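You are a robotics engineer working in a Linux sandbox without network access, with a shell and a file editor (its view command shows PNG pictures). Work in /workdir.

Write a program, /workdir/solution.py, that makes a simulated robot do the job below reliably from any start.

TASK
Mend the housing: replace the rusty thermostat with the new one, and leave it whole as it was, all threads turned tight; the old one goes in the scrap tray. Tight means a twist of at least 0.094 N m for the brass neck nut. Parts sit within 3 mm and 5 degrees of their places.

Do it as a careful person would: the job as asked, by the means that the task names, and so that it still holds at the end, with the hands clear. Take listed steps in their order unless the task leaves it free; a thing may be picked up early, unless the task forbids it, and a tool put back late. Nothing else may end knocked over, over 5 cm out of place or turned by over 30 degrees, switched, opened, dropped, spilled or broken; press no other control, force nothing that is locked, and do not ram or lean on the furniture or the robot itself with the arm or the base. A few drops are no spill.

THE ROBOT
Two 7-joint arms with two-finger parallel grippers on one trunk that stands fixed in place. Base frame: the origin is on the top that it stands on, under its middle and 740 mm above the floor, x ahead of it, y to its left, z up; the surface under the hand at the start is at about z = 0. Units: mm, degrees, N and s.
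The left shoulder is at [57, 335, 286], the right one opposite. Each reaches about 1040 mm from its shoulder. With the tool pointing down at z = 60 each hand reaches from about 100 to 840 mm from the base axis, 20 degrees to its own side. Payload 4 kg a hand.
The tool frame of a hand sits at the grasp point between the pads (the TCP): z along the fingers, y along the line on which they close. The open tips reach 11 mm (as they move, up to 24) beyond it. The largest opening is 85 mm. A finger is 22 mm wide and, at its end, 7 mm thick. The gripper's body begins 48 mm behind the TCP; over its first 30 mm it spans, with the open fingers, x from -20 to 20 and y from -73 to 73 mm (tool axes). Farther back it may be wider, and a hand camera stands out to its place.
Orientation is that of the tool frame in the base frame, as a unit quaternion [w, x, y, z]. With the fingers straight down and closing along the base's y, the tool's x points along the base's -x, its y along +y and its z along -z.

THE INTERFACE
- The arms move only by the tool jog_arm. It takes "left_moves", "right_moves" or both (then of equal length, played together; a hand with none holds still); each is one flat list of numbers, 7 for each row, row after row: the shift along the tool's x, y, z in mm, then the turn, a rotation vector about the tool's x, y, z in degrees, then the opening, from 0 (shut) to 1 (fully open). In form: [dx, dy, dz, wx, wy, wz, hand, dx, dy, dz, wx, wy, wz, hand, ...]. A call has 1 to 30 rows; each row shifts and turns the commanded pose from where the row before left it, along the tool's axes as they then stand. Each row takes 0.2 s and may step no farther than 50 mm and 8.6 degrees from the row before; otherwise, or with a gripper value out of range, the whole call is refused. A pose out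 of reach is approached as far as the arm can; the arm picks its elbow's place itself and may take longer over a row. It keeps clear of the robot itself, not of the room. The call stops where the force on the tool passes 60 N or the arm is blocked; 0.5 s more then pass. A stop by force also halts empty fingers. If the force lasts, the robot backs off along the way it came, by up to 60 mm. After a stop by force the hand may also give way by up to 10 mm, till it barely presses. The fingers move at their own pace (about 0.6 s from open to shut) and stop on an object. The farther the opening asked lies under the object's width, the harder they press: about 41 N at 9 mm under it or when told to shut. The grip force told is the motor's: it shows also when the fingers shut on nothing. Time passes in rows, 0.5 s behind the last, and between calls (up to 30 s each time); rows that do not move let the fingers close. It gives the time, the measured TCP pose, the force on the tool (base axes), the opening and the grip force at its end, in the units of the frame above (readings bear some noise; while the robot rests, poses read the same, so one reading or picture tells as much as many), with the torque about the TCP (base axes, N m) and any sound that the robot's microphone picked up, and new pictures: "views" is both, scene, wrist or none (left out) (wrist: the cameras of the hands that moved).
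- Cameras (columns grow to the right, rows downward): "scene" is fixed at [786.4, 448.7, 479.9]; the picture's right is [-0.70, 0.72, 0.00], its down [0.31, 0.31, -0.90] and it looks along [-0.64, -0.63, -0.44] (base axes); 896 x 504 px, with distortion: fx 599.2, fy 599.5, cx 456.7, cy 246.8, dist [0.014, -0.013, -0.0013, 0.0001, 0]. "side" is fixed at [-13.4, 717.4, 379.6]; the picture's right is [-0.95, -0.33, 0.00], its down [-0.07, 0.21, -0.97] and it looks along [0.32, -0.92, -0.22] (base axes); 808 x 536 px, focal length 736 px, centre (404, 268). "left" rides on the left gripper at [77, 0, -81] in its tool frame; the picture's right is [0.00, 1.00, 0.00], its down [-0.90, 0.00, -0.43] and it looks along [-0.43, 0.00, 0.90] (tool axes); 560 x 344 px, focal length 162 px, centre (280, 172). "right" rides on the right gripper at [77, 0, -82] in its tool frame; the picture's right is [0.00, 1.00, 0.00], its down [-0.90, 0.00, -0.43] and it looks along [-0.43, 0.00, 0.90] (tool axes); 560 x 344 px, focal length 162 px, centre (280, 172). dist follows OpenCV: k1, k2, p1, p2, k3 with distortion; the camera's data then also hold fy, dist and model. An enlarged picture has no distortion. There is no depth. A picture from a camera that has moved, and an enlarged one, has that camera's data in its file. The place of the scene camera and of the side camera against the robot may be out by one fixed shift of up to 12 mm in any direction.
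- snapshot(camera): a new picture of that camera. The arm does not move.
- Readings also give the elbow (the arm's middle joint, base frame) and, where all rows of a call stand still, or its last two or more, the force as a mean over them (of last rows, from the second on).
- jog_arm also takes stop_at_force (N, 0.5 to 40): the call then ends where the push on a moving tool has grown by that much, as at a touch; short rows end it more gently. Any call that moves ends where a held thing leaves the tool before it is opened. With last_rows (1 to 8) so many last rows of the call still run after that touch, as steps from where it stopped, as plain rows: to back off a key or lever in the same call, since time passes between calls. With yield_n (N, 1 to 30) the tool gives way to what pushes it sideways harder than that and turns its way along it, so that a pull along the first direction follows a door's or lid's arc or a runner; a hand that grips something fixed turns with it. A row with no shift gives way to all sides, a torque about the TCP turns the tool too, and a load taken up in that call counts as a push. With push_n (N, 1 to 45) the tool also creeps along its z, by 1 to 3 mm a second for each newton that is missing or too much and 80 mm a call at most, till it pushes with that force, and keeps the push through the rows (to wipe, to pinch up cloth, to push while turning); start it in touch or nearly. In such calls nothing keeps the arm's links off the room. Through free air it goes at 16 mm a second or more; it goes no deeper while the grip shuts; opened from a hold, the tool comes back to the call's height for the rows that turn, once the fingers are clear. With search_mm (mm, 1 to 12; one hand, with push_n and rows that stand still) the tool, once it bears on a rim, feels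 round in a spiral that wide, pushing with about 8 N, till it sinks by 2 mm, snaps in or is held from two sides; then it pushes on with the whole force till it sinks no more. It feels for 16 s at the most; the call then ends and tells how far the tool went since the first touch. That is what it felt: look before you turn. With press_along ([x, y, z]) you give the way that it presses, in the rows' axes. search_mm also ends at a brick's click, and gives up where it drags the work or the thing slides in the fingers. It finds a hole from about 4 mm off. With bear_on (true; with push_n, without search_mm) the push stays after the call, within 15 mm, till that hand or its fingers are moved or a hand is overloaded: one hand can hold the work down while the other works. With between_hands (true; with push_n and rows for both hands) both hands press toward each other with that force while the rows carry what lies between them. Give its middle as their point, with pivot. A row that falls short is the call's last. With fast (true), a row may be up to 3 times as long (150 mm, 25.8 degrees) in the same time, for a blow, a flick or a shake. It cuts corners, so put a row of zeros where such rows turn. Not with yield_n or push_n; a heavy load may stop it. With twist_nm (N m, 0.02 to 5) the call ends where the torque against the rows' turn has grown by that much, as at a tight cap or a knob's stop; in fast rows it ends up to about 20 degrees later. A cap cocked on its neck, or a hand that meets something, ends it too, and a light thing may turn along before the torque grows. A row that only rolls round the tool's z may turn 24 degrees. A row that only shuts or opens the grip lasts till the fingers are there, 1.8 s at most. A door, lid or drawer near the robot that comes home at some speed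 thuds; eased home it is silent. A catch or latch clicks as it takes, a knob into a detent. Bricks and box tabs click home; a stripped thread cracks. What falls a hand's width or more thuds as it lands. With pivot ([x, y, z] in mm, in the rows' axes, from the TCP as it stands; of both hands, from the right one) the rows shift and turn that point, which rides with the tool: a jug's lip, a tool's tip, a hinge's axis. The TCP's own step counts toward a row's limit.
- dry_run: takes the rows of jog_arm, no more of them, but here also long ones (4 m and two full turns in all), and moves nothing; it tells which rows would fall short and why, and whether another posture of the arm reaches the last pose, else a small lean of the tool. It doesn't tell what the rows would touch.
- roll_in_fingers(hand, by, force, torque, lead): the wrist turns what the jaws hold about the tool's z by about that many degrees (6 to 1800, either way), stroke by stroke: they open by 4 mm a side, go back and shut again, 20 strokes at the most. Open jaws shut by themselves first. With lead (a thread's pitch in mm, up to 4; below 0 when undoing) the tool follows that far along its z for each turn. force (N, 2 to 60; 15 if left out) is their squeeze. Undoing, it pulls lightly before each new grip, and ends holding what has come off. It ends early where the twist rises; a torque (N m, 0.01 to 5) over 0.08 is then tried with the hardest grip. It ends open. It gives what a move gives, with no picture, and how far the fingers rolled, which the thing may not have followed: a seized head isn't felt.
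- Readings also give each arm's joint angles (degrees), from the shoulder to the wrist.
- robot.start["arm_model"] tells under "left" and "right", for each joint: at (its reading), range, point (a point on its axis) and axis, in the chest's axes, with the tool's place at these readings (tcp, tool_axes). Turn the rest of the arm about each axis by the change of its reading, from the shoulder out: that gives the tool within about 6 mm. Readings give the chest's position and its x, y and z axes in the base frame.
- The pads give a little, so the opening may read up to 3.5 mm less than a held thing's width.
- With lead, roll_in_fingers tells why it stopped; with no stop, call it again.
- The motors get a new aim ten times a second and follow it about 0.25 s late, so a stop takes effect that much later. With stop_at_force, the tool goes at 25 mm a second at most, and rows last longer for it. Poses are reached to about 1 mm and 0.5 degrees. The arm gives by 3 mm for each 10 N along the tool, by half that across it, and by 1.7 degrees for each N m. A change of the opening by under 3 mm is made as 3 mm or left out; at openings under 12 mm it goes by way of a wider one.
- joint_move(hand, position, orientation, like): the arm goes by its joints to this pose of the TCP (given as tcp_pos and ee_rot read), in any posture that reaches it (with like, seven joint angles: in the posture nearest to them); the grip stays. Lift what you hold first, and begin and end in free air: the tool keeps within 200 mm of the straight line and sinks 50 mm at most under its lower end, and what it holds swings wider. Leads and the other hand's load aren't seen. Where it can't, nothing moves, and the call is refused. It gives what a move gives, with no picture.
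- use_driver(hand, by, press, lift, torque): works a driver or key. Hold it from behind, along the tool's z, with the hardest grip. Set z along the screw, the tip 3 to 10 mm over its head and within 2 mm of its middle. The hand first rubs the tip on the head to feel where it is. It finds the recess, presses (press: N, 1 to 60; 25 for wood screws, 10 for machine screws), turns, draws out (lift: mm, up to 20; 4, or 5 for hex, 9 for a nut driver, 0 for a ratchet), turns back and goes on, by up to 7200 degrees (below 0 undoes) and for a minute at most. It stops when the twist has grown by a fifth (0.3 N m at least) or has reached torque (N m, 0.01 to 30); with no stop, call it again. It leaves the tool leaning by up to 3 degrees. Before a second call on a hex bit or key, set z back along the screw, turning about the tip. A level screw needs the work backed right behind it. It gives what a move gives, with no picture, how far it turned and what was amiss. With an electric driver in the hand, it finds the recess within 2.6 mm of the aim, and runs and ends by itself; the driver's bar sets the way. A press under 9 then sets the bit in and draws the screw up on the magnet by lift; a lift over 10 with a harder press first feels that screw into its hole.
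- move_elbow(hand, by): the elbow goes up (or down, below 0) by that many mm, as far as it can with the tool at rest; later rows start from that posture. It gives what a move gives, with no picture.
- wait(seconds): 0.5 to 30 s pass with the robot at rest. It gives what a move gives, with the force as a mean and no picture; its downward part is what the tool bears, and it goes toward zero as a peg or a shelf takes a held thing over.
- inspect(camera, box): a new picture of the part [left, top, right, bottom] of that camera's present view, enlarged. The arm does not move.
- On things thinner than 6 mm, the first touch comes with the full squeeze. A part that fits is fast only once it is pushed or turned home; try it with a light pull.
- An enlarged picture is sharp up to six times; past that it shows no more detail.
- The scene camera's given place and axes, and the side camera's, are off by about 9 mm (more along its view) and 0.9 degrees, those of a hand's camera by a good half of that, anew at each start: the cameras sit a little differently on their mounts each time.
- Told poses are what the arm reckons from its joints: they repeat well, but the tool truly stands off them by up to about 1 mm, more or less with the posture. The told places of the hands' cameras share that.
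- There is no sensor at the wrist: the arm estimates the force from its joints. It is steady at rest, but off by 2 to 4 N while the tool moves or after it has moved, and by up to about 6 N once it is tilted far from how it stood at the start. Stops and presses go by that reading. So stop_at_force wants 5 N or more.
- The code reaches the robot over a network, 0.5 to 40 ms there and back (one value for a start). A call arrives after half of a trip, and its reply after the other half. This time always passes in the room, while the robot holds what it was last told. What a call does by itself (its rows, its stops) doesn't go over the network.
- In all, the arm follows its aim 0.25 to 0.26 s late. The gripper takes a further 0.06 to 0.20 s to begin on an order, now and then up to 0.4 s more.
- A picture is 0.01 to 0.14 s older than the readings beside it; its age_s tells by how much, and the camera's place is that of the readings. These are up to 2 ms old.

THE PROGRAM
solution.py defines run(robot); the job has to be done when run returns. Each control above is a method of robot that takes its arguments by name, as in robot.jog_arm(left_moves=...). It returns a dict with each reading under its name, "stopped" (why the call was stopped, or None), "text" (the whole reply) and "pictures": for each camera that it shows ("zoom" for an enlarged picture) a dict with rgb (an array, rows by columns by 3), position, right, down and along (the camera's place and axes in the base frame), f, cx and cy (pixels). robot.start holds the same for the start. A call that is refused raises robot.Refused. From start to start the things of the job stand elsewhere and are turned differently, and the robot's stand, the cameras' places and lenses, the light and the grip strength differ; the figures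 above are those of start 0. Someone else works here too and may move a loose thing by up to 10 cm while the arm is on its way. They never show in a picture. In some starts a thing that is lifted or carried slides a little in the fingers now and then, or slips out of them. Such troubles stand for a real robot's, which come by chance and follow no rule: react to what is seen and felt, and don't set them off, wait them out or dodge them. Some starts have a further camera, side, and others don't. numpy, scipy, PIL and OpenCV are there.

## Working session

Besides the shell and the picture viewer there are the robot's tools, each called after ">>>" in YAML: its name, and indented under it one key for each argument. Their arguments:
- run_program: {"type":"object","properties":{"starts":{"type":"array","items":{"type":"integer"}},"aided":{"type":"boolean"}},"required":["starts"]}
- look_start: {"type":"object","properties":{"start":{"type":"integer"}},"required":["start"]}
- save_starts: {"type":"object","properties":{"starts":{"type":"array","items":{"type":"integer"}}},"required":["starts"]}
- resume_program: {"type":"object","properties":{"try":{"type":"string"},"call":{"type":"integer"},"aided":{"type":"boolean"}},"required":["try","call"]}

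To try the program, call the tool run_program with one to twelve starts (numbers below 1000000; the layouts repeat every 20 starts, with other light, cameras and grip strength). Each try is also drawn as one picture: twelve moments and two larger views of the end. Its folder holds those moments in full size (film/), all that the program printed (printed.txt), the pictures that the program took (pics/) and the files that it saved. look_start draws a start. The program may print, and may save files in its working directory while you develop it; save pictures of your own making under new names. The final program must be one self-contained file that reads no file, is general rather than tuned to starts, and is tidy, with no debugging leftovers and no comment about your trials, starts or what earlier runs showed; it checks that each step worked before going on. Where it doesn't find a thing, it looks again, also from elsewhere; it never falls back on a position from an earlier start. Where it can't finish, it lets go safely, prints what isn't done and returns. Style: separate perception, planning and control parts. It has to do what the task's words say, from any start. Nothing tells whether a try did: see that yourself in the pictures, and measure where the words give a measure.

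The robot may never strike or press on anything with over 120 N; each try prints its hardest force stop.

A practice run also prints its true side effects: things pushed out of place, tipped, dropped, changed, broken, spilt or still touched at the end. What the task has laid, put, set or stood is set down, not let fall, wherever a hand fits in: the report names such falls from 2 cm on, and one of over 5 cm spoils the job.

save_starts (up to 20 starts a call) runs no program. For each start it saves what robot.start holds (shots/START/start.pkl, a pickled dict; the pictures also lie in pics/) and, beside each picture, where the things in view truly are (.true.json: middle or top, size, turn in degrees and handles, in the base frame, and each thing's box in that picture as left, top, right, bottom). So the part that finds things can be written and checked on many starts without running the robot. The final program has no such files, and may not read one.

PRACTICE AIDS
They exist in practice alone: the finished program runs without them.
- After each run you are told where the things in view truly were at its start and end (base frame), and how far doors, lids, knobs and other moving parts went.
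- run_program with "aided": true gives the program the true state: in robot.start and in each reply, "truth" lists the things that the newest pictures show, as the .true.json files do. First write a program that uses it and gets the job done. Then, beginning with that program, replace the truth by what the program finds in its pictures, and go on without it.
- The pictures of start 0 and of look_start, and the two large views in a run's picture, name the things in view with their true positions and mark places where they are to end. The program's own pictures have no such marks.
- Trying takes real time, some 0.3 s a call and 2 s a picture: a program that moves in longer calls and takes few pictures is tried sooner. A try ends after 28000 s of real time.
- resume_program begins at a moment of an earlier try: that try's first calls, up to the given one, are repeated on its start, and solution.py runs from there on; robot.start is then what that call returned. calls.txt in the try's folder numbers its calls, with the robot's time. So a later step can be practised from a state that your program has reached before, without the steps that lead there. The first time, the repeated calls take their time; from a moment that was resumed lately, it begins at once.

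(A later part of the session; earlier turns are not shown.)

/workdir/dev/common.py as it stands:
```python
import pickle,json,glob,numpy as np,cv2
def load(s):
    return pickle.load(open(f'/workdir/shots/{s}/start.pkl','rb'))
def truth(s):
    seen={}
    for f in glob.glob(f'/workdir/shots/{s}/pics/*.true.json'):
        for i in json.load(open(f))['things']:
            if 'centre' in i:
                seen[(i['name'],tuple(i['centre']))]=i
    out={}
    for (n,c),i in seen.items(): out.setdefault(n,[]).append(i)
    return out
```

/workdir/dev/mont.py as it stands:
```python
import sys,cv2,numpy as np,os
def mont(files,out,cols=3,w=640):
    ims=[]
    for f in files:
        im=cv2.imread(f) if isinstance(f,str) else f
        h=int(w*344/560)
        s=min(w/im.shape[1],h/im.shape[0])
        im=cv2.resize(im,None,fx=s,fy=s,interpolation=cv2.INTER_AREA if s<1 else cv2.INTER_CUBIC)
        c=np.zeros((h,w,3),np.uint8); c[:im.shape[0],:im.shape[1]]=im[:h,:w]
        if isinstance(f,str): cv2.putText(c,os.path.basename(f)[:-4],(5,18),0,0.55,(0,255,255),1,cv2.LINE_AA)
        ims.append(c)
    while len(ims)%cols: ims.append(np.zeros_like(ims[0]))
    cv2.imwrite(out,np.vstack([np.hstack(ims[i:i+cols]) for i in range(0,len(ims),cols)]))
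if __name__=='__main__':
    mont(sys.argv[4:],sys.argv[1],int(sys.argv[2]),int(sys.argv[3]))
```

```bash
cd /workdir && ls -la . src dev && cat src/a_geometry.py && cat src/b_things.py
```

```text
.:
total 48
drwxr-xr-x  8 agent agent 4096 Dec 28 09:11 .
drwxr-xr-x 22 root  root  4096 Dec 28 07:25 ..
drwxr-xr-x  2 agent agent 4096 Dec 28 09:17 dev
drwxr-xr-x  2 agent agent 4096 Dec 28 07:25 pics
drwxr-xr-x 26 agent agent 4096 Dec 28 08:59 runs
drwxr-xr-x 22 agent agent 4096 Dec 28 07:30 shots
-rw-r--r--  1 agent agent 8388 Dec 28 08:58 solution.py
drwxr-xr-x  2 agent agent 4096 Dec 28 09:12 src
drwxr-xr-x  3 agent agent 4096 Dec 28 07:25 start0

dev:
total 15844
drwxr-xr-x 2 agent agent    4096 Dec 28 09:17 .
drwxr-xr-x 8 agent agent    4096 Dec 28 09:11 ..
-rw-r--r-- 1 agent agent     995 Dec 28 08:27 c1.py
-rw-r--r-- 1 agent agent    1790 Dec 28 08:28 c2.py
-rw-r--r-- 1 agent agent     506 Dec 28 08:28 c3.py
-rw-r--r-- 1 agent agent     432 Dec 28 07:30 common.py
-rw-r--r-- 1 agent agent    1162 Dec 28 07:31 e1.py
-rw-r--r-- 1 agent agent    1426 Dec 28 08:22 e10.py
-rw-r--r-- 1 agent agent     630 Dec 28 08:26 e11.py
-rw-r--r-- 1 agent agent    1642 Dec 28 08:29 e12.py
-rw-r--r-- 1 agent agent    2889 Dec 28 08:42 e13.py
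-rw-r--r-- 1 agent agent    1695 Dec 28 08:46 e14.py
-rw-r--r-- 1 agent agent    1569 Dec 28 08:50 e15.py
-rw-r--r-- 1 agent agent    1237 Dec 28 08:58 e16.py
-rw-r--r-- 1 agent agent     924 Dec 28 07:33 e2.py
-rw-r--r-- 1 agent agent    1376 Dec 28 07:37 e3.py
-rw-r--r-- 1 agent agent     670 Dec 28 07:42 e4.py
-rw-r--r-- 1 agent agent     803 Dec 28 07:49 e5.py
-rw-r--r-- 1 agent agent     735 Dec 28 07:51 e6.py
-rw-r--r-- 1 agent agent     555 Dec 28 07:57 e7.py
-rw-r--r-- 1 agent agent    1078 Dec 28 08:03 e8.py
-rw-r--r-- 1 agent agent    2438 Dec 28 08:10 e9.py
-rw-r--r-- 1 agent agent    5400 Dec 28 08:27 eng.py
-rw-r--r-- 1 agent agent     258 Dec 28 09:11 eng2.py
-rw-r--r-- 1 agent agent    2459 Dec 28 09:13 gauge.py
-rw-r--r-- 1 agent agent 3934978 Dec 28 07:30 lefts.png
-rw-r--r-- 1 agent agent    4485 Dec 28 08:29 lib.py
-rw-r--r-- 1 agent agent    2666 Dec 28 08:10 lib2.py
-rw-r--r-- 1 agent agent 2678691 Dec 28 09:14 m.png
-rw-r--r-- 1 agent agent 1738402 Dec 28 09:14 m2.png
-rw-r--r-- 1 agent agent     767 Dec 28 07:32 mont.py
-rw-r--r-- 1 agent agent    2369 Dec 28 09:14 mounts.pkl
-rw-r--r-- 1 agent agent    1644 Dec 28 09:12 off.py
-rw-r--r-- 1 agent agent 3789444 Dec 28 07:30 rights.png
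-rw-r--r-- 1 agent agent 3914704 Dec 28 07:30 scenes.png
-rw-r--r-- 1 agent agent     775 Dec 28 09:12 t1.py
-rw-r--r-- 1 agent agent     895 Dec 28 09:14 t2.py
-rw-r--r-- 1 agent agent     926 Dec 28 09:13 t3.py
-rw-r--r-- 1 agent agent     774 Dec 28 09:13 t4.py
-rw-r--r-- 1 agent agent    1249 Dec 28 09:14 t5.py
-rw-r--r-- 1 agent agent    2440 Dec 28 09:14 t6.py
-rw-r--r-- 1 agent agent    1080 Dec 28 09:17 t7.py

src:
total 28
drwxr-xr-x 2 agent agent 4096 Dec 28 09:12 .
drwxr-xr-x 8 agent agent 4096 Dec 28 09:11 ..
-rw-r--r-- 1 agent agent 2843 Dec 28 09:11 a_geometry.py
-rw-r--r-- 1 agent agent 3891 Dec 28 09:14 b_things.py
-rw-r--r-- 1 agent agent 9017 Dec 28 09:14 c_engine.py
"""Mend the water housing: swap the rusty thermostat for the new one.

Millimetres, degrees and newtons throughout.  The parts are: geometry, what is
known about the things, perception, planning, control, and the job itself.
"""
import itertools

import cv2
import numpy as np
from scipy.spatial.transform import Rotation

# ---------------------------------------------------------------- geometry


def rotation(vector):
    return Rotation.from_rotvec(np.array(vector, float), degrees=True).as_matrix()


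def wrap(angle, middle=0.0, period=360.0):
    """The equivalent of an angle that lies nearest to middle."""
    return (angle - middle + period / 2) % period - period / 2 + middle


def bearing(vector):
    return float(np.degrees(np.arctan2(vector[1], vector[0])))


def length(vector):
    return float(np.linalg.norm(vector))


class Pose:
    """A place and an orientation; @ chains poses and carries points."""

    def __init__(self, p=(0, 0, 0), R=np.eye(3)):
        self.p, self.R = np.array(p, float), np.array(R, float)

    @classmethod
    def level(cls, p, yaw=0.0):
        return cls(p, rotation([0, 0, yaw]))

    @classmethod
    def turn(cls, vector):
        return cls(R=rotation(vector))

    def __matmul__(self, other):
        if isinstance(other, Pose):
            return Pose(self.p + self.R @ other.p, self.R @ other.R)
        return self.p + np.asarray(other, float) @ self.R.T

    def inverse(self):
        return Pose(-self.p @ self.R, self.R.T)

    def nudged(self, step):
        """Shifted along and turned about its own axes."""
        return self @ Pose(step[:3], rotation(step[3:]))

    def step_to(self, other):
        """The step that nudges this pose into the other."""
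        rest = self.inverse() @ other
        return np.r_[rest.p, Rotation.from_matrix(rest.R).as_rotvec(degrees=True)]

    def moved(self, shift):
        return Pose(self.p + shift, self.R)

    def raised(self, rise):
        return self.moved([0, 0, rise])

    @property
    def yaw(self):
        """Heading, read off the y axis, so that a tool pointing down has one too."""
        return wrap(bearing(self.R[:, 1]) - 90)

    @property
    def tilt(self):
        return float(np.degrees(np.arccos(np.clip(self.R[2, 2], -1, 1))))


def circle(radius, z, centre=(0, 0), count=32, start=0.0, sweep=360.0):
    angles = np.radians(start + sweep * (np.arange(count) + 0.5) / count)
    return np.c_[centre[0] + radius * np.cos(angles), centre[1] + radius * np.sin(angles),
                 np.full(count, float(z))]


def rectangle(half_x, half_y, z, centre=(0, 0)):
    return np.array([[centre[0] + sx * half_x, centre[1] + sy * half_y, z]
                     for sx, sy in ((-1, -1), (1, -1), (1, 1), (-1, 1))], float)


def box(xs, ys, zs):
    return np.array(list(itertools.product(xs, ys, zs)), float)
# ---------------------------------------------------------------- the things

# Colour cues: weights on log red, green and blue that give more inside an edge than outside.
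ANY = (0, 0, 0)
LIGHT = (1 / 3, 1 / 3, 1 / 3)
DARK = (-1 / 3, -1 / 3, -1 / 3)
BLUE = (-0.5, 0, 0.5)
RED = (0.6, -0.6, 0)
BRASS = (0, 0.6, -0.6)

CAMERA = Pose([77, 0, -81.8], rotation([0, -25.46, 0]) @ rotation([0, 0, 90]))
PLATE_TOP = 23.0


def along(corners, count, closed=True):
    """Evenly spaced points of a polygon, and its direction at each."""
    corners = np.vstack([corners, corners[:1]]) if closed else np.asarray(corners, float)
    sides = np.diff(corners, axis=0)
    lengths = np.linalg.norm(sides, axis=1) + 1e-9
    ends = np.cumsum(lengths)
    at = (np.arange(count) + 0.5) / count * ends[-1]
    side = np.searchsorted(ends, at)
    ways = sides[side] / lengths[side, None]
    return corners[side + 1] - ways * (ends[side] - at)[:, None], ways


class Rim:
    """The edge of a face, anticlockwise seen from the side that it faces."""

    def __init__(self, corners, cue, count, facing=(0, 0, 1), closed=True):
        self.points, self.ways = along(corners, count, closed)
        self.cue, self.facing = cue, np.array(facing, float)

    def sample(self, eye):
        sight = eye - self.points
        shown = sight @ self.facing > 0.15 * np.linalg.norm(sight, axis=1)
        return self.points[shown], self.ways[shown]


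class Outline:
    """The outline of a convex solid, which depends on where it is seen from."""

    def __init__(self, corners, cue, count):
        self.corners, self.cue, self.count = np.vstack(corners), cue, count

    def sample(self, eye):
        sight = self.corners - eye
        ahead = sight.mean(0) / length(sight.mean(0))
        side = np.cross(ahead, np.eye(3)[np.argmin(abs(ahead))])
        side /= length(side)
        flat = sight @ np.c_[side, np.cross(side, ahead)] / np.maximum(sight @ ahead, 1.0)[:, None]
        order = cv2.convexHull(1000 * flat.astype(np.float32), returnPoints=False)[:, 0]
        return along(self.corners[order], self.count)


def rounded(half_x, half_y, radius, z):
    return np.vstack([circle(radius, z, corner[:2], 6, 180 + 90 * i, 90)
                      for i, corner in enumerate(rectangle(half_x - radius, half_y - radius, z))])


def tip_reach(gap):
    """How far the finger tips stand beyond the grasp point."""
    return 24.5 - 13.5 * (gap / 85) ** 2


def finger_solids(gap):
    """Boxes in the tool's frame that cover what the hand's own camera sees of the hand."""
    tip, half = tip_reach(gap), gap / 2
    solids = [box((-21, 21), (-73, 73), (-78, -46))]
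    for side in (-1, 1):
        solids.append(box((-11.5, 11.5), (side * (half - 0.2), side * (half + 8.5)), (tip - 40, tip + 0.8)))
        solids.append(box((-14, 14), (side * (half + 4), side * (half + 17)), (tip - 45, tip - 7)))
        solids.append(np.vstack([box((-20, 20), (side * half, side * (half + 28)), [tip - 36]),
                                 box((-20, 20), (side * 5, side * 75), [-60])]))
    return solids


class Thing:
    def __init__(self, edges): self.edges = edges
HOUSING = Thing([Outline([rounded(100, 70, 8.5, z) for z in (12, PLATE_TOP)], BLUE, 200),
                 Rim(rectangle(55.05, 7.1, 24.4, (0, -57.9)), LIGHT, 60)])


def finger_edges(side):
    """The face of one finger that its camera sees, at an opening of CHECK_GAP."""
    lines = [((14.4, 17), (14.4, -13.4), LIGHT, 14), ((15.4, -13.4), (18.4, -13.4), ANY, 6),
             ((19.4, -13.4), (19.4, 10), LIGHT, 12), ((18.9, 20.4), (13.9, 20.4), ANY, 8),
             ((22.4, 12), (19.9, 12), DARK, 5), ((24.9, -5), (24.9, 6), DARK, 6)]
    return [Rim([[11, side * y, z] for y, z in (a, b)][::side], cue, count, (1, 0, 0), False)
            for a, b, cue, count in lines]


CHECK_GAP = 25.5
FINGERS = Thing(finger_edges(1) + finger_edges(-1))
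```

```bash
cd /workdir && cat src/c_engine.py && cat dev/off.py dev/gauge.py
```

```text
# ---------------------------------------------------------------- perception


class View:
    """A picture from a hand's camera, with the pose that it was taken from."""

    def __init__(self, picture, tool, mount, gap):
        self.rgb = cv2.GaussianBlur(picture["rgb"].astype(np.float32), (0, 0), 0.7)
        self.log = np.log(self.rgb + 8)
        self.f = picture["f"]
        self.centre = np.array([picture["cx"], picture["cy"]]) - 0.5
        self.tool, self.camera = tool, tool @ mount
        clear = np.ones(self.rgb.shape[:2], np.uint8)
        for solid in finger_solids(gap):
            corners = np.round(self.pixels(mount.inverse() @ solid)).astype(np.int32)
            cv2.fillConvexPoly(clear, cv2.convexHull(corners), 0)
        self.clear = clear

    def pixels(self, points):
        """Where points that are given in the camera's frame show."""
        return self.centre + self.f * points[..., :2] / np.maximum(points[..., 2:], 1.0)

    def project(self, points):
        return self.pixels(self.camera.inverse() @ points)

    def rays(self, pixels):
        flat = (np.asarray(pixels, float) - self.centre) / self.f
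        return np.concatenate([flat, np.ones_like(flat[..., :1])], -1) @ self.camera.R.T

    def on_level(self, pixels, z):
        rays = self.rays(pixels)
        return self.camera.p + rays * (z - self.camera.p[2]) / np.minimum(rays[..., 2:], -0.05)

    @staticmethod
    def read(image, pixels, smooth=cv2.INTER_LINEAR):
        pixels = pixels.astype(np.float32)
        return cv2.remap(image, pixels[..., 0], pixels[..., 1], smooth)

    def shows(self, pixels):
        """Which pixels lie in the picture and are not covered by the fingers."""
        size = np.array(self.clear.shape[::-1])
        within = ((pixels > 4) & (pixels < size - 5)).all(-1)
        return within & (self.read(self.clear, pixels, cv2.INTER_NEAREST) > 0)


class Trace:
    """The edges that a thing in a given pose should show in one view."""

    def __init__(self, thing, pose, view):
        self.view = view
        eye = pose.inverse() @ view.camera.p
        parts = [(*edge.sample(eye), edge.cue) for edge in thing.edges]
        self.points = np.vstack([points for points, _, _ in parts])
        self.cues = np.vstack([np.tile(cue, (len(points), 1)) for points, _, cue in parts])
        ahead = self.points + 0.1 * np.vstack([ways for _, ways, _ in parts])
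        self.pixels = view.project(pose @ self.points)
        along = view.project(pose @ ahead) - self.pixels
        along /= np.linalg.norm(along, axis=1, keepdims=True) + 1e-9
        self.outward = np.c_[-along[:, 1], along[:, 0]]
        self.scale = view.f / max((view.camera.inverse() @ pose.p)[2], 30.0)
        self.visible = view.shows(self.pixels[None])[0]

    def contrast(self, change, axis):
        """How far a change of log colour across each edge point is the expected one."""
        cues = np.expand_dims(self.cues, axis)
        either = np.linalg.norm(change, axis=-1) / np.sqrt(3)
        return np.where(cues.any(-1), np.maximum((change * cues).sum(-1), 0), either)

    def agreement(self, pose, shifts, grain, blurred):
        """A rough score for each of many shifts of the pose."""
        view = self.view
        pixels = view.project((pose @ self.points)[None] + shifts[:, None])
        across = self.outward * max(0.7 * grain * self.scale, 1.0)
        change = view.read(blurred, pixels - across) - view.read(blurred, pixels + across)
        found = self.contrast(change, 0)
        shown = view.shows(pixels - across) & view.shows(pixels + across)
        return (shown * found / (found + 0.2)).sum(1) / np.maximum(shown.sum(1), 0.4 * len(self.points))

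    def seek(self, reach):
        """For each edge point, how far outward the nearest fitting edge lies, and a weight."""
        reach = max(reach * self.scale, 2.0)
        offsets = np.arange(-np.ceil(reach) - 2, np.ceil(reach) + 2.1, 0.5)
        pixels = self.pixels[:, None] + self.outward[:, None] * offsets[:, None]
        colour = self.view.read(self.view.rgb, pixels)
        slope = np.linalg.norm(colour[:, 2:] - colour[:, :-2], axis=-1)
        before, here, after = slope[:, 1:-3], slope[:, 2:-2], slope[:, 3:-1]
        log = np.log(colour + 8)
        found = self.contrast(log[:, :-6] - log[:, 6:], 1)
        shown = self.view.shows(pixels)
        found *= (here >= before) & (here >= after) & (here > 2.0) & shown[:, :-6] & shown[:, 6:]
        offsets = offsets[3:-3]
        rows = np.arange(len(found))
        best = np.argmax(found / (found + 0.15) * (1 - 0.5 * (offsets / (reach + 1)) ** 2), axis=1)
        a, b, c = before[rows, best], here[rows, best], after[rows, best]
        exact = offsets[best] + np.clip(0.25 * (a - c) / np.minimum(a - 2 * b + c, -1e-6), -0.3, 0.3)
        return exact, self.visible * np.clip(found[rows, best] / 0.08 - 0.3, 0, 1)


def fit(thing, pose, views, spread, reaches):
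    """Draws a pose onto the thing's edges; spread says how far each freedom may go.

    Returns the pose, and the share of its visible edges that the pictures bear out.
    """
    spread = np.maximum(np.array(spread, float), 1e-4)
    start, x = pose, np.zeros(6)
    for reach in reaches:
        misses, weights, slopes = [], [], []
        for view in views:
            trace = Trace(thing, pose, view)
            found, weight = trace.seek(reach)
            shifted = [view.project(start.nudged(x + 0.01 * unit) @ trace.points) for unit in np.eye(6)]
            slopes.append(((shifted - trace.pixels) * trace.outward).sum(-1).T / 0.01 / trace.scale)
            misses.append(found / trace.scale)
            weights.append(weight)
        miss, weight, slope = np.concatenate(misses), np.concatenate(weights), np.vstack(slopes)
        step, fine = np.zeros(6), max(0.6 / trace.scale, 0.15, reach / 8)
        for width in np.geomspace(max(reach / 1.5, fine), fine, 8):
            trust = weight / (1 + ((miss - slope @ step) / width) ** 2) ** 2 / (3 * width) ** 2
            step = np.linalg.solve(slope.T @ (slope * trust[:, None]) + np.diag(spread ** -2),
                                   slope.T @ (trust * miss) - x / spread ** 2)
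        x = x + step
        pose = start.nudged(x)
    return pose, support(thing, pose, views)


def support(thing, pose, views):
    hits = shown = whole = 0
    for view in views:
        trace = Trace(thing, pose, view)
        near = max(0.35, 1.0 / trace.scale)
        found, weight = trace.seek(near)
        hits += (weight * np.exp(-(found / trace.scale / near) ** 4)).sum()
        shown += trace.visible.sum()
        whole += len(found)
    return hits / max(shown, 0.35 * whole, 1)


def match(thing, guesses, shifts, grain, views, spread, tries=5):
    """Tries each guess at each shift, fits the likeliest and returns the best fit."""
    blurred, ranked = {}, []
    for guess in guesses:
        scores = 0
        for view in views:
            trace = Trace(thing, guess, view)
            if view not in blurred:
                blurred[view] = cv2.GaussianBlur(view.log, (0, 0), max(0.35 * grain * trace.scale, 0.5))
            scores = scores + trace.agreement(guess, shifts, grain, blurred[view])
        ranked.append((scores.max(), guess.moved(shifts[scores.argmax()])))
    ranked.sort(key=lambda entry: -entry[0])
    reaches = [1.5 * grain, grain, 0.7, 0.5, 0.4]
    return max((fit(thing, pose, views, spread, reaches) for _, pose in ranked[:tries]),
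               key=lambda result: result[1])


def span(half, step):
    count = int(np.ceil(half / step))
    return np.arange(-count, count + 1) * step


def calibrate(sightings, fingers=None):
    """The camera's mount, the housing's pose and the error left in each view.

    Each sighting is a view and the pose fitted in it alone: of the housing, or of the fingers.
    """
    plate, pads = rectangle(70, 50, PLATE_TOP), box([11], [0], [-12, 18])
    first = Pose.level([*sightings[0][1].p[:2], 0], sightings[0][1].yaw)
    spread = np.array([6, 6, 8, 1, 1, 1, 50, 50, 10.0])

    def solved(x):
        return CAMERA.nudged(x[:6]), first.nudged([x[6], x[7], 0, 0, 0, x[8]])

    def miss(view, pose, due_pose, marks, mount):
        seen = view.camera.inverse() @ pose @ marks
        due = (view.tool @ mount).inverse() @ due_pose @ marks
        return (due[:, :2] - seen[:, :2] * due[:, 2:] / seen[:, 2:]).ravel()

    def misses(x):
        mount, housing = solved(x)
        parts = [miss(view, pose, housing, plate, mount) for view, pose in sightings]
        if fingers:
            parts.append(4 * miss(*fingers, fingers[0].tool, pads, mount))
        return np.concatenate(parts + [0.5 * x / spread])

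    x = np.zeros(9)
    for _ in range(5):
        now = misses(x)
        slope = np.array([misses(x + 0.01 * unit) - now for unit in np.eye(9)]).T / 0.01
        x -= np.linalg.lstsq(slope, now, rcond=None)[0]
    errors = np.sqrt((misses(x)[:8 * len(sightings)].reshape(-1, 8) ** 2).mean(1))
    return (*solved(x), errors)
import sys, pickle, glob
sys.path.insert(0, '/workdir/dev')
for f_ in sorted(glob.glob('/workdir/src/[a-f]_*.py')): exec(compile(open(f_).read(), f_, 'exec'))
from mont import mont
from common import truth
np.set_printoptions(precision=2, suppress=True, linewidth=220)
def load(path, mount=None):
    d = pickle.load(open(path, 'rb'))
    v = View(d, Pose(d['tcp'], d['R']), mount or CAMERA, d['gap']); v.raw = d['rgb']; v.truth = d.get('truth'); v.gap = d['gap']; v.name = path.split('/')[-1][:-4]
    return v
def tr(view, name): return [t for t in view.truth if name in t['name'] and 'centre' in t]
def draw(view, items=(), up=2, text=''):
    im = view.raw[..., ::-1].copy(); im[view.clear == 0] = im[view.clear == 0] * 0.8 + [40, 0, 40]
    im = cv2.resize(im, None, fx=up, fy=up, interpolation=cv2.INTER_CUBIC)
    for thing, pose in items:
        t = Trace(thing, pose, view); near = max(.35, 1 / t.scale); f, w = t.seek(near)
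        for u, vis, a, b in zip((t.pixels + .5) * up - .5, t.visible, f, w):
            if np.abs(u).max() < 1e4 and vis: cv2.circle(im, tuple(np.round(u * 16).astype(int)), 24, (0, 255, 0) if b > .5 and abs(a) < near * t.scale else (0, 0, 255), -1, cv2.LINE_AA, 4)
    cv2.putText(im, view.name + ' ' + text, (5, 28), 0, 0.9, (0, 255, 255), 2, cv2.LINE_AA)
    return im
def rectify(view, pose, half, res):
    hx, hy = (half, half) if np.isscalar(half) else half
    X, Y = np.meshgrid(np.arange(-hx, hx + 1e-6, res), -np.arange(-hy, hy + 1e-6, res))
    return view.read(view.raw, view.project(pose @ np.stack([X, Y, 0 * X], -1)))[..., ::-1]
def show(p): return f'{p.p} yaw {p.yaw:.2f} tilt {p.tilt:.2f}'
exec(open('/workdir/dev/off.py').read())
from scipy.optimize import least_squares
MM = pickle.load(open('/workdir/dev/mounts.pkl', 'rb'))
MOUNT = {s: Pose(*v[:2]) for s, v in MM.items()}; HP = {s: Pose(*v[2:]) for s, v in MM.items()}
def gauge(build, dims, groups, dsig=3., reaches=(2, 1.2, .8, .5, .4, .4), noise=.25):
    """groups: list of (pose, spread, views); every view has its own lateral jitter"""
    names = list(dims); d0 = np.array([dims[k] for k in names], float); nd = len(d0)
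    sig = [np.full(nd, dsig)] + [np.maximum(g[1], 1e-4) for g in groups] + [np.full(2, noise + 1e-4) for g in groups for v in g[2]]
    sig = np.concatenate(sig); x = np.zeros(len(sig))
    def state(x):
        th = build(**dict(zip(names, d0 + x[:nd]))); k = nd + 6 * len(groups); out = []
        for i, (p, _, vs) in enumerate(groups):
            for v in vs:
                out.append((th, p.nudged(x[nd + 6 * i:nd + 6 * i + 6]).moved([*x[k:k + 2], 0]), v, list(range(nd)) + list(range(nd + 6 * i, nd + 6 * i + 6)) + [k, k + 1])); k += 2
        return out
    for reach in reaches:
        st = state(x); alt = [state(x + .005 * e) for e in np.eye(len(x))]; J = []; Rr = []; W = []
        for n, (th, p, v, idx) in enumerate(st):
            t = Trace(th, p, v); f, w = t.seek(reach); j = np.zeros((len(f), len(x)))
            for i in idx:
                t2 = Trace(*alt[i][n][:3])
                if len(t2.pixels) == len(f): j[:, i] = np.clip(((t2.pixels - t.pixels) * t.outward).sum(1) / .005 / t.scale, -5, 5)
            J.append(j); Rr.append(f / t.scale); W.append(w)
        J, r, w = np.vstack(J), np.concatenate(Rr), np.concatenate(W); dx = np.zeros(len(x))
        for s in np.geomspace(reach / 1.5, max(reach / 5, .15), 8):
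            tw = w / (1 + ((r - J @ dx) / s) ** 2) ** 2 / (2 * s) ** 2
            A = J.T @ (J * tw[:, None]) + np.diag(sig ** -2.); dx = np.linalg.solve(A, J.T @ (tw * r) - x / sig ** 2)
        x += dx
    err = np.sqrt(np.diag(np.linalg.inv(A)))
    print('  '.join(f'{k}={a:.2f}({e:.2f})' for k, a, e in zip(names, d0 + x[:nd], err)))
    st = state(x); print('support', np.array([support(th, p, [v]) for th, p, v, _ in st]))
    print('poses', x[nd:nd + 6 * len(groups)].reshape(-1, 6))
    return st
def sheet(st, out='/workdir/dev/m.png', cols=3, w=660):
    mont([draw(v, [(th, p)]) for th, p, v, _ in st], out, cols, w)
def R(run, name, s=0): return load(f'/workdir/runs/{run}_start{s}/{name}.pkl', MOUNT[s])
```

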